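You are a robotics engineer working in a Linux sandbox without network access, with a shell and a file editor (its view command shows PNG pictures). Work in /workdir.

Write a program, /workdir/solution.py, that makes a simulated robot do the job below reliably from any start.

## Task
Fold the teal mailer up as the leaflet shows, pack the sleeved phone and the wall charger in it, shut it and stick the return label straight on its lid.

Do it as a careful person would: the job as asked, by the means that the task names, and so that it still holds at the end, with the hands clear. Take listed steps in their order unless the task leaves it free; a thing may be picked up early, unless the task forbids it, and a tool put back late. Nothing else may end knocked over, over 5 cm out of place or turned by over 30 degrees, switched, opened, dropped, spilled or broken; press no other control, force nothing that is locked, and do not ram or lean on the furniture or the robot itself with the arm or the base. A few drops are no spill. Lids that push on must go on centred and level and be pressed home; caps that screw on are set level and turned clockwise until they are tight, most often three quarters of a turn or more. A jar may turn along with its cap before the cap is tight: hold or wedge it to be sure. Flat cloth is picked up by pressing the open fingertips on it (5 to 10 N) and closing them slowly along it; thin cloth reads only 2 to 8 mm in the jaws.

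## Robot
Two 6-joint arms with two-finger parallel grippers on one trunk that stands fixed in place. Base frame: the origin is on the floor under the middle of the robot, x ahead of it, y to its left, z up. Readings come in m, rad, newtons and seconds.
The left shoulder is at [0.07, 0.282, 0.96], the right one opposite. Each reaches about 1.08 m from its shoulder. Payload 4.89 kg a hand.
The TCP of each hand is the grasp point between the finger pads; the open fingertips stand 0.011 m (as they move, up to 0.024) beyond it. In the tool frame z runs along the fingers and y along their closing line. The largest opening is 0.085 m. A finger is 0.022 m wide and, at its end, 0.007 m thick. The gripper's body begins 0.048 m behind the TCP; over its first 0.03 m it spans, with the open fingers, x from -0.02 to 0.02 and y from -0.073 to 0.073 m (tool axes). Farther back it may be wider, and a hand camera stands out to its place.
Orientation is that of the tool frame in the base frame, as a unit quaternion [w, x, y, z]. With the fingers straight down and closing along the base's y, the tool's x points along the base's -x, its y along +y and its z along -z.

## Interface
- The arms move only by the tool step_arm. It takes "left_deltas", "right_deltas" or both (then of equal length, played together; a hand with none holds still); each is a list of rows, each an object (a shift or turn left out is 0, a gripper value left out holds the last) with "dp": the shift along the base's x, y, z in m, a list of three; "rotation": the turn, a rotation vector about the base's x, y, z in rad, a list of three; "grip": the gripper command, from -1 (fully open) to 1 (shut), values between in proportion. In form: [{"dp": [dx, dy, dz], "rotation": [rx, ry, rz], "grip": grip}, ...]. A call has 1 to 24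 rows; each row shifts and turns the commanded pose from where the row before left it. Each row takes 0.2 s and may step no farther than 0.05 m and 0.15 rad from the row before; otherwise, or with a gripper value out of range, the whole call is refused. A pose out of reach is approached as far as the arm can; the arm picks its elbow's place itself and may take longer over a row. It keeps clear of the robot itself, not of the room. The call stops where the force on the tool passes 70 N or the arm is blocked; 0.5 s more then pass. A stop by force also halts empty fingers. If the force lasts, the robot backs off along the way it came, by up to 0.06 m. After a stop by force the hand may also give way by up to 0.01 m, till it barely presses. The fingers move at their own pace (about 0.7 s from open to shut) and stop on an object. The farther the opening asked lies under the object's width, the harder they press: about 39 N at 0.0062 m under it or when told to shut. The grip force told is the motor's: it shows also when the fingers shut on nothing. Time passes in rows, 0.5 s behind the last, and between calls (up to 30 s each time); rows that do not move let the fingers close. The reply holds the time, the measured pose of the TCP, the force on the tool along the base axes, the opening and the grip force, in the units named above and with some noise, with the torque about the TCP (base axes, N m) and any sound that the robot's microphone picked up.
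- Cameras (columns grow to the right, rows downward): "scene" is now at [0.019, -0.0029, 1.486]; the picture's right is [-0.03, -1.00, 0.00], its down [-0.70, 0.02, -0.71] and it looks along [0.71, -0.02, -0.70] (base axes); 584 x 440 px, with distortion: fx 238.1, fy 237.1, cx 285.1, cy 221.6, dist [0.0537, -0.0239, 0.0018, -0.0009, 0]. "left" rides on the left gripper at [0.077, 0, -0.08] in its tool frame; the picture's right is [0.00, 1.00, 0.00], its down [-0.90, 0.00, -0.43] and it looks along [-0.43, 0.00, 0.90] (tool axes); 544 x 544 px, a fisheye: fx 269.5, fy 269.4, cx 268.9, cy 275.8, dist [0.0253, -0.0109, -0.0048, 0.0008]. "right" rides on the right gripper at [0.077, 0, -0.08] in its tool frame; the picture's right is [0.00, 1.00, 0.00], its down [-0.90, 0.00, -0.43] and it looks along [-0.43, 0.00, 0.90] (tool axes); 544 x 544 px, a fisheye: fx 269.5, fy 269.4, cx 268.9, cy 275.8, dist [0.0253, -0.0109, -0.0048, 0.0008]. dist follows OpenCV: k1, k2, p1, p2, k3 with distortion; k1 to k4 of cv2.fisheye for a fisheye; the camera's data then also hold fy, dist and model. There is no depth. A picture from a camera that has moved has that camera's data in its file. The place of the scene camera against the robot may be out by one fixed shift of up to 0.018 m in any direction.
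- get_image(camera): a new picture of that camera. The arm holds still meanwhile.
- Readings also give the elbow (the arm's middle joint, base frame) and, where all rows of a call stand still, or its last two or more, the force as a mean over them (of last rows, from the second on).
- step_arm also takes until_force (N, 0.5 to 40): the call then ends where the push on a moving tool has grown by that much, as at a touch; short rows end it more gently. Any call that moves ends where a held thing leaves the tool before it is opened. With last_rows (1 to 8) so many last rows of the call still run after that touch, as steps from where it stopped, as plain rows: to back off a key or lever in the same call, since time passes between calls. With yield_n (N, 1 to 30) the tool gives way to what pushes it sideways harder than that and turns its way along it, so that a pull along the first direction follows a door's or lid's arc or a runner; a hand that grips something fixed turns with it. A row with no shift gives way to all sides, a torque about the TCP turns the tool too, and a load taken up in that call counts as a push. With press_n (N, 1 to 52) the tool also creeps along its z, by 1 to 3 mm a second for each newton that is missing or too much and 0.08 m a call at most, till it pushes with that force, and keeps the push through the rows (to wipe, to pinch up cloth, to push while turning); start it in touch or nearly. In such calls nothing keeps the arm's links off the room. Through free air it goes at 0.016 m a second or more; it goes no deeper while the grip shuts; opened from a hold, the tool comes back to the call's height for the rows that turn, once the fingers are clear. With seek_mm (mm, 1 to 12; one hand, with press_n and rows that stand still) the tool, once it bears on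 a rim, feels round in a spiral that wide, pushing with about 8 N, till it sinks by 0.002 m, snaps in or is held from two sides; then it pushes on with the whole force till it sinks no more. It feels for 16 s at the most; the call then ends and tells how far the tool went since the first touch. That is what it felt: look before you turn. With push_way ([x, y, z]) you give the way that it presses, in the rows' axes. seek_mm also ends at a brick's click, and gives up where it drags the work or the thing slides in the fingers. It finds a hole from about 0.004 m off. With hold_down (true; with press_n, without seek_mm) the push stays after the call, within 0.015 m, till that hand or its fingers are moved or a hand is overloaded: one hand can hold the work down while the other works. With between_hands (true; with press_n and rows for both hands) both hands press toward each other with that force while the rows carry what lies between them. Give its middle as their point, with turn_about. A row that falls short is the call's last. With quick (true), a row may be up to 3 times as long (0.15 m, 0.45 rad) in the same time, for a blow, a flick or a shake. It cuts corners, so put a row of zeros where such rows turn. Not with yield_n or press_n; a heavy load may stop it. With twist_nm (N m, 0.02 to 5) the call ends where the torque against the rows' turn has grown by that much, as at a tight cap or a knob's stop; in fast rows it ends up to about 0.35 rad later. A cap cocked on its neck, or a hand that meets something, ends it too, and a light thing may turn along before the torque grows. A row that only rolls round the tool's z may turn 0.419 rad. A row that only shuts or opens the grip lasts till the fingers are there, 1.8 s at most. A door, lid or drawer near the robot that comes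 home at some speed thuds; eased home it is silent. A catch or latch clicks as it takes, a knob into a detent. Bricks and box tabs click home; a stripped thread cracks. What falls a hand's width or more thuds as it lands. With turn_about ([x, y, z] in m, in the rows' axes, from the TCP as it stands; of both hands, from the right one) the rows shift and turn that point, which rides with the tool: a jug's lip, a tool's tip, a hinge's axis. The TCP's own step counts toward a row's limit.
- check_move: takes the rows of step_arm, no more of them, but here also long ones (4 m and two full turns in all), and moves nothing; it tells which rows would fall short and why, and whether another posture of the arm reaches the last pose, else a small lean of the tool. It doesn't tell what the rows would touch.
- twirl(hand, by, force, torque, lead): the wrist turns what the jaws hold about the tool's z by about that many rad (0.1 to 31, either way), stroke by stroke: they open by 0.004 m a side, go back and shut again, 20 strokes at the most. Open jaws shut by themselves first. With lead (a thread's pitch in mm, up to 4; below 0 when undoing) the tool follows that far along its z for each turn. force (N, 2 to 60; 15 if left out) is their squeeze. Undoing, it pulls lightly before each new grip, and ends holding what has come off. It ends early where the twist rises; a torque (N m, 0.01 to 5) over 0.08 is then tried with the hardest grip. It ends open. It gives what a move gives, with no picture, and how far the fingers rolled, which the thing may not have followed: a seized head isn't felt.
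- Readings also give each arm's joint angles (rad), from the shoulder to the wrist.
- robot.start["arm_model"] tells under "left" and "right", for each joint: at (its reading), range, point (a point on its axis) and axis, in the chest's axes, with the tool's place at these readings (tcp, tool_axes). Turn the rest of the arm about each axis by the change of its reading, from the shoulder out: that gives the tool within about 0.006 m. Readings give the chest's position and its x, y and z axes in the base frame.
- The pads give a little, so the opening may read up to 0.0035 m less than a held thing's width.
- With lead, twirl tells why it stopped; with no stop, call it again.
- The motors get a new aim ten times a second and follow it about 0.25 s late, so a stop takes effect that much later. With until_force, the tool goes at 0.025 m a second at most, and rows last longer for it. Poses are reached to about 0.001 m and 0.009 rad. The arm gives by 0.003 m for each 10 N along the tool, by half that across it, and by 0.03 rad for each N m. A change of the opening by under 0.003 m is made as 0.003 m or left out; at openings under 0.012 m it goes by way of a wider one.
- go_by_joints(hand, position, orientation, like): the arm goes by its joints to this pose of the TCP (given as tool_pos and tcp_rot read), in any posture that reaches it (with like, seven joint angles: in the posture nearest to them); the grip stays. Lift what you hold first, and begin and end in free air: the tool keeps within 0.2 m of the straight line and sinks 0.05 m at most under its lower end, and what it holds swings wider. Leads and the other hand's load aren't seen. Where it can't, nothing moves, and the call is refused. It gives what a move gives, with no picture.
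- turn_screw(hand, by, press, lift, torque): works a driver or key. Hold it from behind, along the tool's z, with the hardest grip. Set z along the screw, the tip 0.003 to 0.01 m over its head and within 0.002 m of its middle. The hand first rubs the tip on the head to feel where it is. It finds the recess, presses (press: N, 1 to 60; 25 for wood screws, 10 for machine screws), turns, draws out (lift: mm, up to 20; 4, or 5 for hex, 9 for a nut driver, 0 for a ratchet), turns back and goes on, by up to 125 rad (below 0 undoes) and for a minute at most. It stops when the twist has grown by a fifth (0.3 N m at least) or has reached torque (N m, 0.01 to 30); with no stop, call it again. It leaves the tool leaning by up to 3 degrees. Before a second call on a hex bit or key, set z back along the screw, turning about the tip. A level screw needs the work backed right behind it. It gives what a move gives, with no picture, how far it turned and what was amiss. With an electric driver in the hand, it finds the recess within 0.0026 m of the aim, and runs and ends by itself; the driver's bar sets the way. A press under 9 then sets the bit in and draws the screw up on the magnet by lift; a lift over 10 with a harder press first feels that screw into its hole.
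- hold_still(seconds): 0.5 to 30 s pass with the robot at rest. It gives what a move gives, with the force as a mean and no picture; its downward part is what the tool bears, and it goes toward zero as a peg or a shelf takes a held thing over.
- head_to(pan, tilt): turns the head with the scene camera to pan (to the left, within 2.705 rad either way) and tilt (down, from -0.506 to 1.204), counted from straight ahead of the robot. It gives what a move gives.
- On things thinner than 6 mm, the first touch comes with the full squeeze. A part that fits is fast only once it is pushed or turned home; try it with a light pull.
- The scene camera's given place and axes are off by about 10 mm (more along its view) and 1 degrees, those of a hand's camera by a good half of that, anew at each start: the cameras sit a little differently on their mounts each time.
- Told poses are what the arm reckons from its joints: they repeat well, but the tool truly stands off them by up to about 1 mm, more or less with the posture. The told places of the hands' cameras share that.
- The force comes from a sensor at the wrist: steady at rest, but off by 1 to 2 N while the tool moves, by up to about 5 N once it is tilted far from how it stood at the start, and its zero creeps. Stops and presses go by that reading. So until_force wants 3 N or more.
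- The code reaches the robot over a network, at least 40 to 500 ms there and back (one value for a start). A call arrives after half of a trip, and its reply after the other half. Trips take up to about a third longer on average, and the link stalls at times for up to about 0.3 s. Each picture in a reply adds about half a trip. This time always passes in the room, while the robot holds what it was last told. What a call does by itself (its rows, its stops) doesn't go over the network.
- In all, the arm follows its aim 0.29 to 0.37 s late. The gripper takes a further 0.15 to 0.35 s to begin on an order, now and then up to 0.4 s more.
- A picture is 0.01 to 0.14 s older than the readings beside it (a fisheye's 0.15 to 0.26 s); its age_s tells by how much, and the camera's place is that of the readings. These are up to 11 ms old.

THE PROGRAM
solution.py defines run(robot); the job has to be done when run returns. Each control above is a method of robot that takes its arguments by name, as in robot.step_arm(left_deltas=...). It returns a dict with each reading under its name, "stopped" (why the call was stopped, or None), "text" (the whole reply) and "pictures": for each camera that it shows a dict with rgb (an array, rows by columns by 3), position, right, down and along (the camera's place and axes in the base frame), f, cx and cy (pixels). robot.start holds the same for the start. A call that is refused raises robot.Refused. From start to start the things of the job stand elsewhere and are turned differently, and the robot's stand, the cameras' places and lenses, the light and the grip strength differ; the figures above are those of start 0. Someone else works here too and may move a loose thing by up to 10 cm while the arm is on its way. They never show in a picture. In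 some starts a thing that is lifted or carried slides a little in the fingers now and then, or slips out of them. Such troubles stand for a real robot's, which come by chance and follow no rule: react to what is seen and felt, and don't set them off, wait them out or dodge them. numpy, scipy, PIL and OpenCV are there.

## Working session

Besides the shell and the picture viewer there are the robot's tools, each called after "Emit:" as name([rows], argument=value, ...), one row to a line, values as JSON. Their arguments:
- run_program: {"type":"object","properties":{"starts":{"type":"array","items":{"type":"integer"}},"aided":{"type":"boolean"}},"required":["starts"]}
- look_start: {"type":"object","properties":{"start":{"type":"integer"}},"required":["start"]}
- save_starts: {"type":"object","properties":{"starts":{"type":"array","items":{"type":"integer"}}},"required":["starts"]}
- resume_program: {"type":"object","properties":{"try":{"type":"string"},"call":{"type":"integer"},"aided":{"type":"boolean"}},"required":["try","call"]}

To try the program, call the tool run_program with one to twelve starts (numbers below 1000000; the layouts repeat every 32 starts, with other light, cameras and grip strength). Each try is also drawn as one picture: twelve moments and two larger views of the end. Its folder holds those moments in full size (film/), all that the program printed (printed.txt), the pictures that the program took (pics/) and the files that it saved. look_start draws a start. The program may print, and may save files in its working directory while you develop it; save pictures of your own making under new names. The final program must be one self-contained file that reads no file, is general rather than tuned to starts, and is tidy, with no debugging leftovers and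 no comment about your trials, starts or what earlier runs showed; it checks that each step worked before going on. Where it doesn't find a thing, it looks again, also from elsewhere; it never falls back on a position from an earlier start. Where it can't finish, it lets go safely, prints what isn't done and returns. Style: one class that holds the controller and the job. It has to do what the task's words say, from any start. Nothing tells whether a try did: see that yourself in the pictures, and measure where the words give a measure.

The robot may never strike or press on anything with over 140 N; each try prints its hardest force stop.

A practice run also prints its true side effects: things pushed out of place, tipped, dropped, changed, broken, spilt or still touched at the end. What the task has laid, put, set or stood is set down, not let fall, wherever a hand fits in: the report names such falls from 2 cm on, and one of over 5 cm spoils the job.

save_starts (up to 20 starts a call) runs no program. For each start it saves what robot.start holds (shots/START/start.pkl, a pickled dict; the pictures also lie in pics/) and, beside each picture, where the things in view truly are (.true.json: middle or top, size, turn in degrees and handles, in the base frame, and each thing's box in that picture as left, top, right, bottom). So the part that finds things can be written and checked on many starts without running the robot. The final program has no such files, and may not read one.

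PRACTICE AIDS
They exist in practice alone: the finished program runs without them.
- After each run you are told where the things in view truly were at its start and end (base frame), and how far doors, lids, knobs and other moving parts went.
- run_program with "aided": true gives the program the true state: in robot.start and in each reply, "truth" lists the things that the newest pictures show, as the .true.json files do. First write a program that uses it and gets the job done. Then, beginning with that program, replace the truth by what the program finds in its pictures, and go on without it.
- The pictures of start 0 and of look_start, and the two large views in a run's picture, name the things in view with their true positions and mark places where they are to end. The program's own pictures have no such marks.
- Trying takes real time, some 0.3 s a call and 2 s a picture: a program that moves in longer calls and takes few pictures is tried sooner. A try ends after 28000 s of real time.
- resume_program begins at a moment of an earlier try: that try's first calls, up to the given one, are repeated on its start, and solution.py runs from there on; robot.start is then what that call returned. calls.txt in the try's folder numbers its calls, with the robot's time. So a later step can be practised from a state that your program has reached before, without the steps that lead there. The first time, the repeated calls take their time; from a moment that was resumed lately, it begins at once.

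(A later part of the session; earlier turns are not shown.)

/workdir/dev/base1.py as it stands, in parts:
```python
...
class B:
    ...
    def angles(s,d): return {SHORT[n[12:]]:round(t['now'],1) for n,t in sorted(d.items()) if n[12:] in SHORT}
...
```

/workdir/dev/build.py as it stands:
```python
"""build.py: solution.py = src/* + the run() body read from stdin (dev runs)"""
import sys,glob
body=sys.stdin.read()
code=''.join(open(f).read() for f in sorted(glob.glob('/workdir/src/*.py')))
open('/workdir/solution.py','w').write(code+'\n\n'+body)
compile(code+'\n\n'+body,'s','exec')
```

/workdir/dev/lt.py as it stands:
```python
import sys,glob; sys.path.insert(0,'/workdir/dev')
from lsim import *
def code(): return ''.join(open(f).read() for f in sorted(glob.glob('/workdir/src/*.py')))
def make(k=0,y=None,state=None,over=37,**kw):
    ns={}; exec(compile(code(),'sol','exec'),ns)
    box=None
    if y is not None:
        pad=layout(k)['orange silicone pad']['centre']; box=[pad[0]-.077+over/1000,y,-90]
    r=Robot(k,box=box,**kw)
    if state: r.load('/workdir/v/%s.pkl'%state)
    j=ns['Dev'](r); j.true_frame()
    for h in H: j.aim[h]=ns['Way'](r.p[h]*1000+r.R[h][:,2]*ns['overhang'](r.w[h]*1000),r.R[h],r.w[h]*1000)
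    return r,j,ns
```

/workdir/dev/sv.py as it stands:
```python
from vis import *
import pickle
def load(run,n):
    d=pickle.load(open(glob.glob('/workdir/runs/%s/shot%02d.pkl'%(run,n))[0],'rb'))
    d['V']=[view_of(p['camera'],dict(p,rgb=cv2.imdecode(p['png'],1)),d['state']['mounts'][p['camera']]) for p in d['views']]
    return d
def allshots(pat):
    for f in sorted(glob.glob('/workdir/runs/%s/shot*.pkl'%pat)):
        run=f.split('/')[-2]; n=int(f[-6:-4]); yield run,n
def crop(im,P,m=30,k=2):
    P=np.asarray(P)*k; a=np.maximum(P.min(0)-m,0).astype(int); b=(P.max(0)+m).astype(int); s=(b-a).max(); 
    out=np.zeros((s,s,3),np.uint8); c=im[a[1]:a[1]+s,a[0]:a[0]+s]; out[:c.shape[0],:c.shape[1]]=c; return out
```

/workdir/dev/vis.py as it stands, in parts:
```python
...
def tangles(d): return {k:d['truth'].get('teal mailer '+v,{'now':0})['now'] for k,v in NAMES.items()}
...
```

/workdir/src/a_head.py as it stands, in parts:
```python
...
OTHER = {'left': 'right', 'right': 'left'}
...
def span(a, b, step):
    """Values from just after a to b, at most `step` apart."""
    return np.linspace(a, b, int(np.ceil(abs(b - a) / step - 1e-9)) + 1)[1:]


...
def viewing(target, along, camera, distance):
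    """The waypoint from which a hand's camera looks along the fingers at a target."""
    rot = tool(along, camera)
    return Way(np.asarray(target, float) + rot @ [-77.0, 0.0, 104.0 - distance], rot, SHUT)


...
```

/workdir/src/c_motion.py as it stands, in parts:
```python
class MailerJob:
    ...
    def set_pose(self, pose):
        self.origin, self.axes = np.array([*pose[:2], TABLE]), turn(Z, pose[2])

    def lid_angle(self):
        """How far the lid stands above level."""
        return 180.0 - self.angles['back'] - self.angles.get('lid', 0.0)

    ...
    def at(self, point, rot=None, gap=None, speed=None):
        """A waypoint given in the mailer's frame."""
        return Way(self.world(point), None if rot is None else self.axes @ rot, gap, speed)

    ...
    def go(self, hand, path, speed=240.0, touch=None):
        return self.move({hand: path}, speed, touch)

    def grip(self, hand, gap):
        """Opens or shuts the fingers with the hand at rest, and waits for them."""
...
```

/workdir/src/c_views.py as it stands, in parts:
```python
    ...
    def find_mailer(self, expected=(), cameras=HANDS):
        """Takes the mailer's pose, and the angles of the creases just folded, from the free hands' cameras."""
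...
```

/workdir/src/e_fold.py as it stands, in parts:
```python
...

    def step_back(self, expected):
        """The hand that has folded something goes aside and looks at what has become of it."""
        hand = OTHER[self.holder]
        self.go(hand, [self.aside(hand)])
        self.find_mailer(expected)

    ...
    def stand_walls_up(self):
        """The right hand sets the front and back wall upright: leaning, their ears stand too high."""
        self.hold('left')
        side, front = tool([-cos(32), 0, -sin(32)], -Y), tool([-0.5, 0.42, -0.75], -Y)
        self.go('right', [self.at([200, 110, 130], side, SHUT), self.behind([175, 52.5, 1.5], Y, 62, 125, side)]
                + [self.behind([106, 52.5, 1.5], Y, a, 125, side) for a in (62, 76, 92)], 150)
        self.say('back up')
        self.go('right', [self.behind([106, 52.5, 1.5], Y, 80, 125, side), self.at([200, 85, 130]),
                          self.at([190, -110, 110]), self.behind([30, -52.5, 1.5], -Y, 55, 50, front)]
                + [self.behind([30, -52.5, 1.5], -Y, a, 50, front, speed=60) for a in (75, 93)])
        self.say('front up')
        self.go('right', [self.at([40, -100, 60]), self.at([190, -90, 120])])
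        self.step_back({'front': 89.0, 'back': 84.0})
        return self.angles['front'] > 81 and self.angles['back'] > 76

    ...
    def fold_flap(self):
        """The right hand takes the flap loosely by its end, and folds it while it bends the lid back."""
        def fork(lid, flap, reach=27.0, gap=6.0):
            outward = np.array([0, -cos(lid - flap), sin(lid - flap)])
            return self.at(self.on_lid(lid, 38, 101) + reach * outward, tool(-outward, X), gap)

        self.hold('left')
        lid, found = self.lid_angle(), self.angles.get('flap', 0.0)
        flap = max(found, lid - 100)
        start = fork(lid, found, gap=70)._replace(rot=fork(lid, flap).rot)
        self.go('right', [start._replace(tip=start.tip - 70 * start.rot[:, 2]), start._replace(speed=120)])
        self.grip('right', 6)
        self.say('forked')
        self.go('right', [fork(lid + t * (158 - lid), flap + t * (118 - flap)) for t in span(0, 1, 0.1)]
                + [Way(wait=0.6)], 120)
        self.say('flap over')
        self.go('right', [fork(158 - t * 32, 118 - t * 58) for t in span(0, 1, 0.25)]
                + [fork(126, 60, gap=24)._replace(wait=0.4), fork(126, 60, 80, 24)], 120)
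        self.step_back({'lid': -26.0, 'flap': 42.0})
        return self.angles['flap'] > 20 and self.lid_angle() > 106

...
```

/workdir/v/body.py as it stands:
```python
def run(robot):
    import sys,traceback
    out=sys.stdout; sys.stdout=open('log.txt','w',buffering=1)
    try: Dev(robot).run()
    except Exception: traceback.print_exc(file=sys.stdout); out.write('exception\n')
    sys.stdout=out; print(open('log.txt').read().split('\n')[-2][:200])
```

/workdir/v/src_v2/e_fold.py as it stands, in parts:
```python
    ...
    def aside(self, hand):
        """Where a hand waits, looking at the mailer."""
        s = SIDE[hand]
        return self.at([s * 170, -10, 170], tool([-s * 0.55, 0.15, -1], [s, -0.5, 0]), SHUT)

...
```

View /workdir/v/a.png

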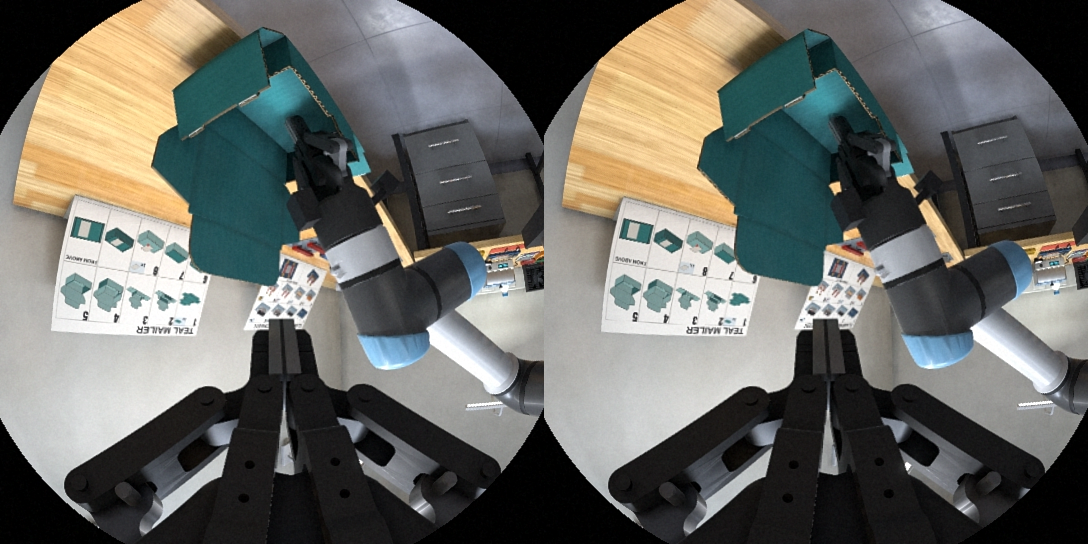

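```bash
cd /workdir; nproc; for r in runs/04[4-9]_*; do n=$(ls $r | grep -c shot); [ $n -gt 0 ] && echo -n "$r:$n "; done; echo
cat > dev/chk.py <<'E'
"""false-alarm test of the fold checks on saved shots, with the prior pose disturbed"""
from sv import *
import re,sys,collections,multiprocessing as mp
cv2.setNumThreads(1)
def spec(step):
    h='left' if 'left' in step else 'right'
    if step=='fold the back wall up': return {'back':83.},lambda j:j.angles['back']>62
    if step=='fold the front wall up': return {'front':88.},lambda j:j.angles['front']>62
    if 'ears' in step: return {'front':82.,'back':77.,h+' front ear':90.,h+' back ear':86.},lambda j:min(j.angles[h+' front ear'],j.angles[h+' back ear'])>58
    if 'raise' in step: return {h+' outer':50.,h+' top':60.,h+' inner':15.},lambda j:j.angles[h+' outer']>28
    if 'stand' in step: return {'front':89.,'back':84.},lambda j:j.angles['front']>81 and j.angles['back']>76
    if 'lock' in step: return {h+' outer':90.},lambda j:j.angles[h+' outer']>78
    if 'wing' in step: return {'lid':-18.,h+' wing':95.},lambda j:j.angles[h+' wing']>82
    if 'tuck' in step: return {'lid':-26.,'flap':42.},lambda j:j.angles['flap']>20 and j.lid_angle()>106
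    if 'lower' in step: return {'lid':34.},lambda j:j.lid_angle()<70
    if 'shut' in step: return {'lid':90.},lambda j:j.lid_angle()<=7
def cases(pats):
    for pat in pats:
      for f in sorted(glob.glob('/workdir/runs/%s/log.txt'%pat)):
        run=f.split('/')[-2]; step=None; last=None; out={}
        for l in open(f):
            m=re.search(r'--- ([^:]*):',l)
            if m: step=m[1]
            m=re.search(r'saw mailer.*shot(\d+)',l)
            if m and step and spec(step): out[step]=int(m[1])
        for s,n in out.items(): yield run,s,n
class J(MailerJob):
    def __init__(s): pass
    def look(s,*c): return s.V
    def saw(s,*a): s.q=a[1]
def one(c):
    run,step,n=c; d=load(run,n); st=d['state']; exp,ok=spec(step); rng=np.random.default_rng(n); res=[]
    ta=tangles(d)
    for k in range(6):
        j=J(); j.V=d['V']; j.holder=st['holder']; j.angles=dict(st['angles']); j.set_pose(st['pose']+rng.normal(size=3)*[2.5,2.5,1.0]*(k>0))
        try: j.find_mailer(exp); res.append((bool(ok(j)),{a:round(j.angles[a]) for a in exp},round(j.q,2)))
        except RuntimeError as e: res.append((False,str(e),0))
    return c,res,{a:round(ta[a]) for a in exp}
if __name__=='__main__':
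    C=[c for c in cases(sys.argv[2:]) if re.search(sys.argv[1],c[1])]; T=collections.defaultdict(lambda:[0,0]); E=collections.defaultdict(list)
    with mp.Pool() as p:
        for c,res,ta in p.imap(one,C):
            bad=[r for r in res if not r[0]]; T[c[1]][0]+=len(bad); T[c[1]][1]+=len(res)
            for r in res:
                if isinstance(r[1],dict):
                    for a in ta: E[c[1],a].append(r[1][a])
            if bad: print(c,len(bad),bad[0][1:],'true',ta)
    for k,v in T.items(): print(k,v,' '.join('%s %d..%d'%(a,min(x),max(x)) for (s,a),x in E.items() if s==k))
E
cd dev; time OMP_NUM_THREADS=1 OPENBLAS_NUM_THREADS=1 timeout 570 python3 chk.py . '047_*' '049_*'
```

```text
2
runs/044_start34:42 runs/044_start43:41 runs/044_start47:44 runs/044_start52:46 runs/044_start59:40 runs/045_start35:45 runs/045_start37:45 runs/045_start40:48 runs/045_start41:41 runs/045_start44:46 runs/045_start48:50 runs/045_start51:45 runs/045_start79:44 runs/046_start35:1 runs/046_start37:1 runs/046_start40:1 runs/046_start44:1 runs/047_start32:44 runs/047_start33:42 runs/047_start36:45 runs/047_start38:42 runs/047_start39:44 runs/047_start42:41 runs/047_start45:42 runs/047_start46:43 runs/047_start49:45 runs/047_start50:47 runs/047_start53:49 runs/047_start54:43 runs/049_start56:44 runs/049_start81:44 
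('047_start32', 'stand the walls upright', 13) 1 ({'front': 77, 'back': 84}, np.float64(0.95)) true {'front': 89, 'back': 84}
('047_start39', 'stand the walls upright', 13) 1 ({'front': 75, 'back': 85}, np.float64(0.95)) true {'front': 89, 'back': 84}
('047_start45', 'stand the walls upright', 13) 1 ({'front': 76, 'back': 83}, np.float64(0.93)) true {'front': 88, 'back': 83}
('047_start46', 'stand the walls upright', 15) 1 ({'front': 78, 'back': 84}, np.float64(0.96)) true {'front': 88, 'back': 84}
('047_start50', 'stand the walls upright', 13) 1 ({'front': 75, 'back': 85}, np.float64(0.92)) true {'front': 88, 'back': 84}
('047_start53', 'stand the walls upright', 13) 1 ({'front': 76, 'back': 84}, np.float64(0.87)) true {'front': 89, 'back': 84}
('049_start81', 'stand the walls upright', 15) 2 ({'front': 77, 'back': 85}, np.float64(0.93)) true {'front': 89, 'back': 84}
fold the back wall up [0, 84] back 82..85
fold the front wall up [0, 84] front 87..98
fold the left ears in [0, 84] front 74..84 back 74..78 left front ear 90..90 left back ear 86..86
fold the right ears in [0, 84] front 74..82 back 73..78 right front ear 90..90 right back ear 86..86
raise the right wall [0, 84] right outer 49..52 right top 37..60 right inner 2..17
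stand the walls upright [8, 84] front 75..89 back 82..86
lock the right wall [0, 84] right outer 86..91
raise the left wall [0, 84] left outer 48..53 left top 43..60 left inner 14..16
lock the left wall [0, 84] left outer 88..93
fold the left wing [0, 84] lid -22..-14 left wing 92..99
fold the right wing [0, 84] lid -22..-18 right wing 92..97
fold the tuck flap [0, 84] lid -32..-24 flap 43..59
lower the lid [0, 84] lid 34..38
shut the lid [0, 84] lid 86..90
real	1m34.081s
user	2m54.230s
sys	0m2.155s
```

```bash
cd /workdir; python3 - <<'E'
f='src/e_fold.py'; s=open(f).read()
old='''    def step_back(self, expected):
        """The hand that has folded something goes aside and looks at what has become of it."""
        hand = OTHER[self.holder]
        self.go(hand, [self.aside(hand)])
'''
new='''    def step_back(self, expected, spot=None):
        """The hand that has folded something goes aside, or to the spot given, and looks at what has become of it."""
        hand = OTHER[self.holder]
        self.go(hand, [spot or self.aside(hand)])
'''
assert old in s; s=s.replace(old,new)
old='''        self.step_back({'front': 89.0, 'back': 84.0})
'''
new='''        # Only from behind the front wall does its upper edge stand out, and show how it leans.
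        self.step_back({'front': 89.0, 'back': 84.0},
                       self.at(*viewing([0, 10, 70], [-0.68, 0.1, -0.72], [1, -0.3, 0], 320)[:3]))
'''
assert old in s; s=s.replace(old,new)
old='''        self.go('right', [fork(158 - t * 32, 118 - t * 58) for t in span(0, 1, 0.25)]
                + [fork(126, 60, gap=24)._replace(wait=0.4), fork(126, 60, 80, 24)], 120)
'''
new='''        self.grip('right', 24)      # fingers that pinch the flap would pull the tray up on their way back
        self.go('right', [fork(158 - t * 32, 118 - t * 58, gap=24) for t in span(0, 1, 0.25)]
                + [fork(126, 60, 80, 24)], 120)
'''
assert old in s; s=s.replace(old,new)
open(f,'w').write(s)
E
cat dev/t6.py dev/sh.sh; cat dev/final.py
```

```text
from lt import *
import pickle
k=int(sys.argv[1]); first=sys.argv[2] if len(sys.argv)>2 else None; last=sys.argv[3] if len(sys.argv)>3 else None
r,j,ns=make(k,camerr=1,state=first and 'p_'+first.replace(' ','_')); r.pictures=True
if first:
    j.states=pickle.load(open('/workdir/v/states.pkl','rb')); j.restore(j.states[first]); j.run_from(first,last)
else: j.run()
grep -E "saw|---|While|Not done|Error|File|line |grip |The mailer" $1 | sed -E 's/ l\(.*//' | cut -c1-170
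"""final.py: solution.py = src/* without the development hooks"""
import glob,re,ast
code=''.join(open(f).read() for f in sorted(glob.glob('/workdir/src/*.py')) if 'z_dev' not in f)
code=re.sub(r'(?m)^ *self\.(say|saw)\(.*\)\n','',code)
code=code.rstrip('\n')+'\n\n\ndef run(robot):\n    MailerJob(robot).run()\n'
assert 'self.say' not in code and 'self.saw' not in code
tree=ast.parse(code)
open('/workdir/solution.py','w').write(code)
for fn in ast.walk(tree):
    if isinstance(fn,ast.FunctionDef):
        st={n.id for n in ast.walk(fn) if isinstance(n,ast.Name) and isinstance(n.ctx,ast.Store)}|{a.arg for a in fn.args.args}
        ld={n.id for n in ast.walk(fn) if isinstance(n,ast.Name) and isinstance(n.ctx,ast.Load)}
        if st-ld-{'_'}: print('unused in',fn.name,st-ld-{'_'})
        if len(re.findall(r'\b%s\b'%fn.name,code))<2 and fn.name!='__init__': print('unused function',fn.name)
for n in tree.body:
    if isinstance(n,ast.Assign):
        for t in ast.walk(n.targets[0]):
            if isinstance(t,ast.Name) and len(re.findall(r'\b%s\b'%t.id,code))<2: print('unused',t.id)
L=code.split('\n'); print(len(L),'lines; long:',[(i+1,len(l)) for i,l in enumerate(L) if len(l)>120])
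```

```bash
cd /workdir/dev; export OMP_NUM_THREADS=1; (timeout 560 python3 t6.py 0 'stand the walls upright' 'fold the tuck flap' > ../v/l.txt 2>&1); grep -vE "^\s+(contacts|$)" ../v/l.txt | cut -c1-190 | grep -E -A7 "stand the|tuck flap|Error" | head -60
```

```text
184.5 #0 --- stand the walls upright: F=85 B=86 lFE=98 lBE=93 rFE=97 rBE=92 rO=43 rT=40 rI=4 rW=2 box(1 2 y0 t0) l(-17 8 6)F(-0 -0 23)w1 r(105 -45 266)F(0 0 0)w2
        l.pad-base:14
188.7 #1 back up: B=92 box(1 2 y0 t0) l(-17 8 6)F(-0 -0 23)w1 r(106 61 127)F(0 0 -0)w2
        l.pad-base:15 r.fol-rW:0
192.9 #2 front up: F=89 lBE=92 box(1 2 y0 t0) l(-17 8 6)F(-0 -0 23)w1 r(30 -62 52)F(0 -1 -0)w1
        l.pad-base:15 r.fol-rW:0 r.pad-F:1
      saw mailer q0.88 [r] err [-0.1 -1. ] 0.4 back 91(92) front 86(89)
197.8 #6 --- lock the right wall: lFE=97 rO=42 rI=3 box(0 1 y-0 t0) l(-17 8 6)F(-0 -0 23)w1 r(96 11 278)F(0 0 0)w2
--
304.8 #59 --- fold the tuck flap: Lid=-19 rW=101 box(-1 0 y-0 t0) l(-106 -45 266)F(0 0 0)w2 r(104 -5 304)F(0 0 0)w2
        l.pad-base:22 r.pad-rW:2
      saw mailer q0.88 [lr] err [-0.2 -1. ] 0.1 lid -17(-19) left wing 95(100) right wing 96(101)
315.6 #66 forked: Tuck=2 rW=100 box(1 3 y-1 t0) l(-18 7 5)F(-2 -2 24)w1 r(38 92 174)F(0 -0 0)w6
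        l.pad-base:16 r.pad-Tuck:3
318.8 #67 flap over: Lid=-62 Tuck=112 box(1 4 y-0 t0) l(-18 8 5)F(-1 -1 23)w1 r(38 129 119)F(-0 1 4)w6
        l.pad-base:15 r.pad-Tuck:7
      saw mailer q0.89 [r] err [-0.6 -1. ] 0.6 lid -26(-27) flap 50(53)
```

```bash
cd /workdir; python3 dev/build.py < v/body.py
```

```text
(no output)
```

Emit:
run_program(starts=[66,75,84,91,88,113,67,69,72,73], aided=true)

```text
start 66: the program ran to its end; ended at 744 s after 333 calls; force stops 0; side effects: none; picture: runs/054_start66/film.png
truly, at the start (base frame, m): teal mailer middle [0.666, -0.273, 0.741], turned -97.0 degrees; sleeved phone middle [0.918, 0.081, 0.748], turned -174.0 degrees; teal mailer inside top [0.67, -0.274, 0.743], turned -97.0 degrees; wall charger middle [0.864, -0.115, 0.751], turned -73.0 degrees; return label middle [0.833, -0.007, 0.793], turned -101.0 degrees; teal mailer right inner wall middle [0.645, -0.454, 0.741], turned to 0.0 degrees (shut 90.0, open 0.0); teal mailer right wall top middle [0.649, -0.422, 0.741], turned to 0.0 degrees (shut 90.0, open 0.0); orange silicone pad middle [0.657, 0.223, 0.753], turned -90.0 degrees; teal mailer right outer wall middle [0.652, -0.39, 0.741], turned to -0.0 degrees (shut 90.0, open 0.0); teal mailer right back ear middle [0.733, -0.39, 0.741], turned to 0.0 degrees (shut 90.0, open 0.0); teal mailer right front ear middle [0.574, -0.371, 0.741], turned to -0.0 degrees (shut 90.0, open 0.0); pressure plate middle [0.745, 0.223, 0.755], turned -90.0 degrees; teal mailer right lid wing middle [0.815, -0.39, 0.741], turned to 0.0 degrees (shut 90.0, open 0.0); teal mailer left inner wall middle [0.687, -0.093, 0.741], turned to 0.0 degrees (shut 90.0, open 0.0); grey press parts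 mat middle [0.761, 0.223, 0.745], turned -90.0 degrees; brass thumb nut middle [0.667, 0.324, 0.748], turned -90.0 degrees
truly, at the end (base frame, m): return label middle [0.643, -0.256, 0.799], turned -95.0 degrees; teal mailer left wall top middle [0.655, -0.151, 0.799], turned to 91.7 degrees (shut 90.0, open 0.0); teal mailer right wall top middle [0.639, -0.32, 0.799], turned to 93.4 degrees (shut 90.0, open 0.0); teal mailer left front ear middle [0.625, -0.148, 0.769], turned to 89.5 degrees (shut 90.0, open 0.0); teal mailer left lid wing middle [0.655, -0.162, 0.776], turned to 98.9 degrees (shut 90.0, open 0.0); teal mailer right lid wing middle [0.64, -0.31, 0.776], turned to 95.8 degrees (shut 90.0, open 0.0); teal mailer left outer wall middle [0.655, -0.147, 0.771], turned to 89.5 degrees (shut 90.0, open 0.0); teal mailer right outer wall middle [0.638, -0.324, 0.771], turned to 89.5 degrees (shut 90.0, open 0.0); teal mailer left inner wall middle [0.654, -0.154, 0.771], turned to 87.6 degrees (shut 90.0, open 0.0); teal mailer right inner wall middle [0.639, -0.316, 0.771], turned to 85.9 degrees (shut 90.0, open 0.0); teal mailer lid middle [0.647, -0.235, 0.797], turned to 91.5 degrees (shut 90.0, open 0.0); teal mailer front wall middle [0.594, -0.23, 0.77], turned to 89.3 degrees (shut 90.0, open 0.0); teal mailer back wall middle [0.698, -0.24, 0.771], turned to 91.1 degrees (shut 90.0, open 0.0); steel label block middle [0.85, -0.011, 0.766], turned -101.0 degrees; orange silicone pad middle [0.657, 0.223, 0.753], turned -90.0 degrees
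truly, parts that move: teal mailer right inner wall turns from 90 (shut) to 0 (open) degrees: 0 at the start, 0 to 109.8 on the way, 85.9 at the end; teal mailer right wall top turns from 90 (shut) to 0 (open) degrees: 0 at the start, 0 to 98.9 on the way, 93.4 at the end; teal mailer right outer wall turns from 90 (shut) to 0 (open) degrees: -0 at the start, -0 to 92.1 on the way, 89.5 at the end; teal mailer right back ear turns from 90 (shut) to 0 (open) degrees: 0 at the start, -48.5 to 154.1 on the way, 89.5 at the end; teal mailer right front ear turns from 90 (shut) to 0 (open) degrees: -0 at the start, -74.7 to 161.7 on the way, 89.5 at the end; teal mailer right lid wing turns from 90 (shut) to 0 (open) degrees: 0 at the start, 0 to 172 on the way, 95.8 at the end; teal mailer left inner wall turns from 90 (shut) to 0 (open) degrees: 0 at the start, 0 to 109.3 on the way, 87.6 at the end; teal mailer left wall top turns from 90 (shut) to 0 (open) degrees: 0 at the start, -0.2 to 99.4 on the way, 91.7 at the end
The mailer is folded, packed, shut and labelled.

start 75: the program ran to its end; ended at 635 s after 308 calls; force stops 0; side effects: none; picture: runs/054_start75/film.png
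truly, at the start (base frame, m): teal mailer middle [0.8, -0.21, 0.741], turned 43.0 degrees; sleeved phone middle [0.742, 0.06, 0.748], turned -107.0 degrees; teal mailer inside top [0.798, -0.207, 0.743], turned 43.0 degrees; wall charger middle [1.011, 0.003, 0.751], turned -74.0 degrees; return label middle [0.865, 0.062, 0.793], turned -61.0 degrees; teal mailer left inner wall middle [0.668, -0.334, 0.741], turned to 0.0 degrees (shut 90.0, open 0.0); teal mailer left wall top middle [0.691, -0.312, 0.741], turned to 0.0 degrees (shut 90.0, open 0.0); teal mailer left outer wall middle [0.715, -0.29, 0.741], turned to -0.0 degrees (shut 90.0, open 0.0); teal mailer left back ear middle [0.667, -0.225, 0.741], turned to 0.0 degrees (shut 90.0, open 0.0); teal mailer left lid wing middle [0.618, -0.159, 0.741], turned to 0.0 degrees (shut 90.0, open 0.0); teal mailer left front ear middle [0.777, -0.342, 0.741], turned to -0.0 degrees (shut 90.0, open 0.0); orange silicone pad middle [0.707, 0.273, 0.753], turned -90.0 degrees; teal mailer back wall middle [0.745, -0.15, 0.741], turned to -0.0 degrees (shut 90.0, open 0.0); teal mailer lid middle [0.69, -0.092, 0.741], turned to -0.0 degrees (shut 90.0, open 0.0); teal mailer front wall middle [0.856, -0.269, 0.741], turned to 0.0 degrees (shut 90.0, open 0.0); teal mailer tuck flap middle [0.638, -0.037, 0.741], turned to -0.0 degrees (shut 90.0, open 0.0)
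truly, at the end (base frame, m): return label middle [0.698, -0.209, 0.799], turned -94.0 degrees; teal mailer left wall top middle [0.707, -0.106, 0.799], turned to 91.7 degrees (shut 90.0, open 0.0); teal mailer right wall top middle [0.695, -0.276, 0.799], turned to 93.5 degrees (shut 90.0, open 0.0); teal mailer left lid wing middle [0.707, -0.117, 0.776], turned to 98.3 degrees (shut 90.0, open 0.0); teal mailer right front ear middle [0.665, -0.274, 0.769], turned to 89.5 degrees (shut 90.0, open 0.0); teal mailer right lid wing middle [0.697, -0.266, 0.776], turned to 95.2 degrees (shut 90.0, open 0.0); teal mailer left outer wall middle [0.707, -0.103, 0.771], turned to 89.5 degrees (shut 90.0, open 0.0); teal mailer left inner wall middle [0.707, -0.11, 0.771], turned to 87.6 degrees (shut 90.0, open 0.0); teal mailer right outer wall middle [0.695, -0.279, 0.771], turned to 89.5 degrees (shut 90.0, open 0.0); teal mailer right inner wall middle [0.695, -0.272, 0.771], turned to 85.8 degrees (shut 90.0, open 0.0); teal mailer lid middle [0.701, -0.191, 0.797], turned to 91.5 degrees (shut 90.0, open 0.0); teal mailer front wall middle [0.648, -0.187, 0.77], turned to 89.3 degrees (shut 90.0, open 0.0); teal mailer tuck flap middle [0.651, -0.187, 0.769], turned to 88.0 degrees (shut 90.0, open 0.0); teal mailer back wall middle [0.753, -0.194, 0.771], turned to 91.1 degrees (shut 90.0, open 0.0); steel label block middle [0.88, 0.07, 0.766], turned -61.0 degrees; orange silicone pad middle [0.707, 0.273, 0.753], turned -90.0 degrees
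truly, parts that move: teal mailer left inner wall turns from 90 (shut) to 0 (open) degrees: 0 at the start, 0 to 109.4 on the way, 87.6 at the end; teal mailer left wall top turns from 90 (shut) to 0 (open) degrees: 0 at the start, -0.3 to 99.3 on the way, 91.7 at the end; teal mailer left outer wall turns from 90 (shut) to 0 (open) degrees: -0 at the start, -0 to 90.4 on the way, 89.5 at the end; teal mailer left back ear turns from 90 (shut) to 0 (open) degrees: 0 at the start, -44.3 to 155.9 on the way, 89.5 at the end; teal mailer left lid wing turns from 90 (shut) to 0 (open) degrees: 0 at the start, 0 to 172 on the way, 98.3 at the end; teal mailer left front ear turns from 90 (shut) to 0 (open) degrees: -0 at the start, -75.2 to 161.2 on the way, 89.5 at the end; teal mailer back wall turns from 90 (shut) to 0 (open) degrees: -0 at the start, -0.4 to 154.9 on the way, 91.1 at the end; teal mailer lid turns from 90 (shut) to 0 (open) degrees: -0 at the start, -52.5 to 91.5 on the way, 91.5 at the end
The mailer is folded, packed, shut and labelled.

start 84: the program ran to its end; ended at 696 s after 296 calls; force stops 0; side effects: none; picture: runs/054_start84/film.png
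truly, at the start (base frame, m): teal mailer middle [0.769, -0.251, 0.741], turned -98.0 degrees; sleeved phone middle [0.815, 0.067, 0.748], turned -31.0 degrees; teal mailer inside top [0.773, -0.251, 0.743], turned -98.0 degrees; wall charger middle [0.989, 0.163, 0.751], turned -1.0 degrees; return label middle [0.971, 0.078, 0.793], turned -99.0 degrees; teal mailer front wall middle [0.689, -0.24, 0.741], turned to -0.0 degrees (shut 90.0, open 0.0); teal mailer right front ear middle [0.675, -0.347, 0.741], turned to -0.0 degrees (shut 90.0, open 0.0); teal mailer left front ear middle [0.705, -0.133, 0.741], turned to -0.0 degrees (shut 90.0, open 0.0); teal mailer right outer wall middle [0.753, -0.367, 0.741], turned to -0.0 degrees (shut 90.0, open 0.0); teal mailer right wall top middle [0.749, -0.399, 0.741], turned to 0.0 degrees (shut 90.0, open 0.0); teal mailer right inner wall middle [0.745, -0.431, 0.741], turned to 0.0 degrees (shut 90.0, open 0.0); teal mailer left outer wall middle [0.785, -0.134, 0.741], turned to -0.0 degrees (shut 90.0, open 0.0); teal mailer back wall middle [0.85, -0.262, 0.741], turned to -0.0 degrees (shut 90.0, open 0.0); teal mailer right back ear middle [0.834, -0.368, 0.741], turned to 0.0 degrees (shut 90.0, open 0.0); teal mailer left wall top middle [0.79, -0.102, 0.741], turned to 0.0 degrees (shut 90.0, open 0.0); teal mailer left inner wall middle [0.794, -0.071, 0.741], turned to 0.0 degrees (shut 90.0, open 0.0)
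truly, at the end (base frame, m): return label middle [0.748, -0.161, 0.799], turned -94.0 degrees; teal mailer right wall top middle [0.745, -0.226, 0.799], turned to 94.5 degrees (shut 90.0, open 0.0); teal mailer left wall top middle [0.757, -0.056, 0.799], turned to 91.6 degrees (shut 90.0, open 0.0); teal mailer right lid wing middle [0.747, -0.215, 0.776], turned to 97.8 degrees (shut 90.0, open 0.0); teal mailer left lid wing middle [0.757, -0.068, 0.776], turned to 99.1 degrees (shut 90.0, open 0.0); teal mailer right outer wall middle [0.745, -0.229, 0.771], turned to 89.5 degrees (shut 90.0, open 0.0); teal mailer left outer wall middle [0.757, -0.053, 0.771], turned to 89.5 degrees (shut 90.0, open 0.0); teal mailer right inner wall middle [0.745, -0.222, 0.77], turned to 84.8 degrees (shut 90.0, open 0.0); teal mailer left inner wall middle [0.757, -0.06, 0.771], turned to 87.6 degrees (shut 90.0, open 0.0); teal mailer lid middle [0.751, -0.141, 0.797], turned to 91.5 degrees (shut 90.0, open 0.0); teal mailer front wall middle [0.698, -0.137, 0.77], turned to 89.3 degrees (shut 90.0, open 0.0); teal mailer tuck flap middle [0.701, -0.137, 0.769], turned to 88.0 degrees (shut 90.0, open 0.0); teal mailer back wall middle [0.803, -0.145, 0.771], turned to 91.1 degrees (shut 90.0, open 0.0); steel label block middle [0.987, 0.075, 0.766], turned -99.0 degrees; orange silicone pad middle [0.757, 0.273, 0.753], turned -90.0 degrees; pressure plate middle [0.845, 0.273, 0.755], turned -90.0 degrees
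truly, parts that move: teal mailer front wall turns from 90 (shut) to 0 (open) degrees: -0 at the start, -0.6 to 159.9 on the way, 89.3 at the end; teal mailer right front ear turns from 90 (shut) to 0 (open) degrees: -0 at the start, -74.2 to 161.1 on the way, 89.5 at the end; teal mailer left front ear turns from 90 (shut) to 0 (open) degrees: -0 at the start, -74.2 to 162.9 on the way, 89.5 at the end; teal mailer right outer wall turns from 90 (shut) to 0 (open) degrees: -0 at the start, -0 to 92 on the way, 89.5 at the end; teal mailer right wall top turns from 90 (shut) to 0 (open) degrees: 0 at the start, 0 to 95.6 on the way, 94.5 at the end; teal mailer right inner wall turns from 90 (shut) to 0 (open) degrees: 0 at the start, 0 to 109 on the way, 84.8 at the end; teal mailer left outer wall turns from 90 (shut) to 0 (open) degrees: -0 at the start, -0 to 90.4 on the way, 89.5 at the end; teal mailer back wall turns from 90 (shut) to 0 (open) degrees: -0 at the start, -0.5 to 152.7 on the way, 91.1 at the end
The mailer is folded, packed, shut and labelled.

start 91: the program ran to its end; ended at 630 s after 296 calls; force stops 0; side effects: none; picture: runs/054_start91/film.png
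truly, at the start (base frame, m): teal mailer middle [0.749, -0.097, 0.741], turned -77.0 degrees; sleeved phone middle [0.729, 0.244, 0.748], turned -13.0 degrees; teal mailer inside top [0.753, -0.096, 0.743], turned -77.0 degrees; wall charger middle [1.044, 0.226, 0.751], turned -71.0 degrees; return label middle [0.876, 0.149, 0.793], turned -62.0 degrees; teal mailer right front ear middle [0.696, -0.22, 0.741], turned to -0.0 degrees (shut 90.0, open 0.0); teal mailer front wall middle [0.67, -0.116, 0.741], turned to 0.0 degrees (shut 90.0, open 0.0); teal mailer right outer wall middle [0.776, -0.212, 0.741], turned to -0.0 degrees (shut 90.0, open 0.0); teal mailer right wall top middle [0.783, -0.243, 0.741], turned to 0.0 degrees (shut 90.0, open 0.0); teal mailer right inner wall middle [0.79, -0.274, 0.741], turned to 0.0 degrees (shut 90.0, open 0.0); teal mailer left front ear middle [0.647, -0.01, 0.741], turned to -0.0 degrees (shut 90.0, open 0.0); teal mailer right back ear middle [0.852, -0.184, 0.741], turned to 0.0 degrees (shut 90.0, open 0.0); orange silicone pad middle [0.707, 0.423, 0.753], turned -90.0 degrees; teal mailer back wall middle [0.829, -0.079, 0.741], turned to -0.0 degrees (shut 90.0, open 0.0); teal mailer left outer wall middle [0.723, 0.017, 0.741], turned to -0.0 degrees (shut 90.0, open 0.0); teal mailer left wall top middle [0.716, 0.049, 0.741], turned to 0.0 degrees (shut 90.0, open 0.0)
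truly, at the end (base frame, m): return label middle [0.699, -0.137, 0.799], turned -92.0 degrees; teal mailer left wall top middle [0.704, -0.032, 0.799], turned to 93.0 degrees (shut 90.0, open 0.0); teal mailer right wall top middle [0.698, -0.202, 0.799], turned to 92.7 degrees (shut 90.0, open 0.0); teal mailer left front ear middle [0.674, -0.031, 0.769], turned to 89.5 degrees (shut 90.0, open 0.0); teal mailer left lid wing middle [0.705, -0.043, 0.776], turned to 98.6 degrees (shut 90.0, open 0.0); teal mailer right front ear middle [0.668, -0.201, 0.769], turned to 89.5 degrees (shut 90.0, open 0.0); teal mailer right lid wing middle [0.699, -0.191, 0.776], turned to 96.1 degrees (shut 90.0, open 0.0); teal mailer left outer wall middle [0.704, -0.028, 0.771], turned to 89.5 degrees (shut 90.0, open 0.0); teal mailer left inner wall middle [0.704, -0.035, 0.771], turned to 86.3 degrees (shut 90.0, open 0.0); teal mailer right outer wall middle [0.698, -0.205, 0.771], turned to 89.5 degrees (shut 90.0, open 0.0); teal mailer right inner wall middle [0.698, -0.198, 0.771], turned to 86.6 degrees (shut 90.0, open 0.0); teal mailer lid middle [0.701, -0.117, 0.797], turned to 91.5 degrees (shut 90.0, open 0.0); teal mailer front wall middle [0.648, -0.115, 0.77], turned to 89.3 degrees (shut 90.0, open 0.0); teal mailer tuck flap middle [0.651, -0.115, 0.769], turned to 88.0 degrees (shut 90.0, open 0.0); teal mailer back wall middle [0.753, -0.119, 0.771], turned to 91.1 degrees (shut 90.0, open 0.0); steel label block middle [0.891, 0.158, 0.766], turned -62.0 degrees
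truly, parts that move: teal mailer right front ear turns from 90 (shut) to 0 (open) degrees: -0 at the start, -75.6 to 160.4 on the way, 89.5 at the end; teal mailer front wall turns from 90 (shut) to 0 (open) degrees: 0 at the start, -0.7 to 160.3 on the way, 89.3 at the end; teal mailer right outer wall turns from 90 (shut) to 0 (open) degrees: -0 at the start, -0 to 92.2 on the way, 89.5 at the end; teal mailer right wall top turns from 90 (shut) to 0 (open) degrees: 0 at the start, 0 to 94.1 on the way, 92.7 at the end; teal mailer right inner wall turns from 90 (shut) to 0 (open) degrees: 0 at the start, 0 to 110 on the way, 86.6 at the end; teal mailer left front ear turns from 90 (shut) to 0 (open) degrees: -0 at the start, -75.6 to 158.3 on the way, 89.5 at the end; teal mailer right back ear turns from 90 (shut) to 0 (open) degrees: 0 at the start, -38.3 to 154.4 on the way, 89.5 at the end; teal mailer back wall turns from 90 (shut) to 0 (open) degrees: -0 at the start, -0.4 to 152.8 on the way, 91.1 at the end
The mailer is folded, packed, shut and labelled.

start 88: the program ran to its end; ended at 593 s after 306 calls; force stops 0; side effects: none; picture: runs/054_start88/film.png
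truly, at the start (base frame, m): teal mailer middle [0.784, -0.261, 0.741], turned -127.0 degrees; sleeved phone middle [0.731, 0.051, 0.748], turned -61.0 degrees; teal mailer inside top [0.788, -0.263, 0.743], turned -127.0 degrees; wall charger middle [0.98, 0.088, 0.751], turned 26.0 degrees; return label middle [0.891, -0.011, 0.793], turned -115.0 degrees; orange silicone pad middle [0.707, 0.273, 0.753], turned -90.0 degrees; pressure plate middle [0.795, 0.273, 0.755], turned -90.0 degrees; brass thumb nut middle [0.717, 0.374, 0.748], turned -90.0 degrees; grey press parts mat middle [0.811, 0.273, 0.745], turned -90.0 degrees; teal mailer right inner wall middle [0.676, -0.406, 0.741], turned to 0.0 degrees (shut 90.0, open 0.0); red clamp bar middle [0.875, 0.273, 0.755], turned -90.0 degrees; brass thumb nut middle [0.717, 0.428, 0.748], turned -90.0 degrees; teal mailer right front ear middle [0.656, -0.299, 0.741], turned to -0.0 degrees (shut 90.0, open 0.0); teal mailer right wall top middle [0.695, -0.381, 0.741], turned to 0.0 degrees (shut 90.0, open 0.0); teal mailer right outer wall middle [0.714, -0.355, 0.741], turned to -0.0 degrees (shut 90.0, open 0.0); red clamp bar middle [0.929, 0.273, 0.755], turned -90.0 degrees
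truly, at the end (base frame, m): return label middle [0.701, -0.212, 0.799], turned -96.0 degrees; teal mailer right wall top middle [0.695, -0.278, 0.799], turned to 93.4 degrees (shut 90.0, open 0.0); teal mailer left wall top middle [0.714, -0.109, 0.799], turned to 92.4 degrees (shut 90.0, open 0.0); teal mailer right front ear middle [0.665, -0.275, 0.769], turned to 89.5 degrees (shut 90.0, open 0.0); teal mailer right lid wing middle [0.697, -0.268, 0.776], turned to 94.8 degrees (shut 90.0, open 0.0); teal mailer left lid wing middle [0.714, -0.12, 0.776], turned to 97.9 degrees (shut 90.0, open 0.0); teal mailer right outer wall middle [0.694, -0.281, 0.771], turned to 89.5 degrees (shut 90.0, open 0.0); teal mailer right inner wall middle [0.695, -0.274, 0.771], turned to 85.9 degrees (shut 90.0, open 0.0); teal mailer left outer wall middle [0.715, -0.105, 0.771], turned to 89.5 degrees (shut 90.0, open 0.0); teal mailer left inner wall middle [0.714, -0.113, 0.771], turned to 86.9 degrees (shut 90.0, open 0.0); teal mailer lid middle [0.705, -0.193, 0.797], turned to 91.5 degrees (shut 90.0, open 0.0); teal mailer front wall middle [0.652, -0.187, 0.77], turned to 89.3 degrees (shut 90.0, open 0.0); teal mailer tuck flap middle [0.655, -0.188, 0.769], turned to 88.0 degrees (shut 90.0, open 0.0); teal mailer back wall middle [0.756, -0.199, 0.771], turned to 91.1 degrees (shut 90.0, open 0.0); steel label block middle [0.906, -0.019, 0.766], turned -115.0 degrees; orange silicone pad middle [0.707, 0.273, 0.753], turned -90.0 degrees
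truly, parts that move: teal mailer right inner wall turns from 90 (shut) to 0 (open) degrees: 0 at the start, 0 to 108.7 on the way, 85.9 at the end; teal mailer right front ear turns from 90 (shut) to 0 (open) degrees: -0 at the start, -74 to 160.3 on the way, 89.5 at the end; teal mailer right wall top turns from 90 (shut) to 0 (open) degrees: 0 at the start, 0 to 94.9 on the way, 93.4 at the end; teal mailer right outer wall turns from 90 (shut) to 0 (open) degrees: -0 at the start, -0 to 92.9 on the way, 89.5 at the end; teal mailer right back ear turns from 90 (shut) to 0 (open) degrees: 0 at the start, -43.6 to 158.1 on the way, 89.5 at the end; teal mailer right lid wing turns from 90 (shut) to 0 (open) degrees: 0 at the start, 0 to 172 on the way, 94.8 at the end; teal mailer back wall turns from 90 (shut) to 0 (open) degrees: -0 at the start, -0.3 to 154.6 on the way, 91.1 at the end; teal mailer lid turns from 90 (shut) to 0 (open) degrees: -0 at the start, -51.5 to 91.5 on the way, 91.5 at the end
The mailer is folded, packed, shut and labelled.

start 113: the program ran to its end; ended at 617 s after 306 calls; force stops 0; side effects: none; picture: runs/054_start113/film.png
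truly, at the start (base frame, m): teal mailer middle [0.789, -0.213, 0.741], turned 145.0 degrees; sleeved phone middle [0.687, 0.127, 0.748], turned 61.0 degrees; teal mailer inside top [0.787, -0.216, 0.743], turned 145.0 degrees; wall charger middle [0.64, 0.006, 0.751], turned 12.0 degrees; return label middle [0.902, 0.062, 0.793], turned -84.0 degrees; teal mailer tuck flap middle [0.652, -0.407, 0.741], turned to -0.0 degrees (shut 90.0, open 0.0); teal mailer lid middle [0.696, -0.345, 0.741], turned to -0.0 degrees (shut 90.0, open 0.0); teal mailer right lid wing middle [0.616, -0.289, 0.741], turned to 0.0 degrees (shut 90.0, open 0.0); teal mailer left lid wing middle [0.776, -0.402, 0.741], turned to 0.0 degrees (shut 90.0, open 0.0); teal mailer back wall middle [0.742, -0.28, 0.741], turned to -0.0 degrees (shut 90.0, open 0.0); teal mailer right back ear middle [0.655, -0.216, 0.741], turned to 0.0 degrees (shut 90.0, open 0.0); orange silicone pad middle [0.657, 0.323, 0.753], turned -90.0 degrees; teal mailer left back ear middle [0.831, -0.34, 0.741], turned to 0.0 degrees (shut 90.0, open 0.0); teal mailer right outer wall middle [0.693, -0.145, 0.741], turned to -0.0 degrees (shut 90.0, open 0.0); teal mailer right wall top middle [0.667, -0.126, 0.741], turned to 0.0 degrees (shut 90.0, open 0.0); pressure plate middle [0.745, 0.323, 0.755], turned -90.0 degrees
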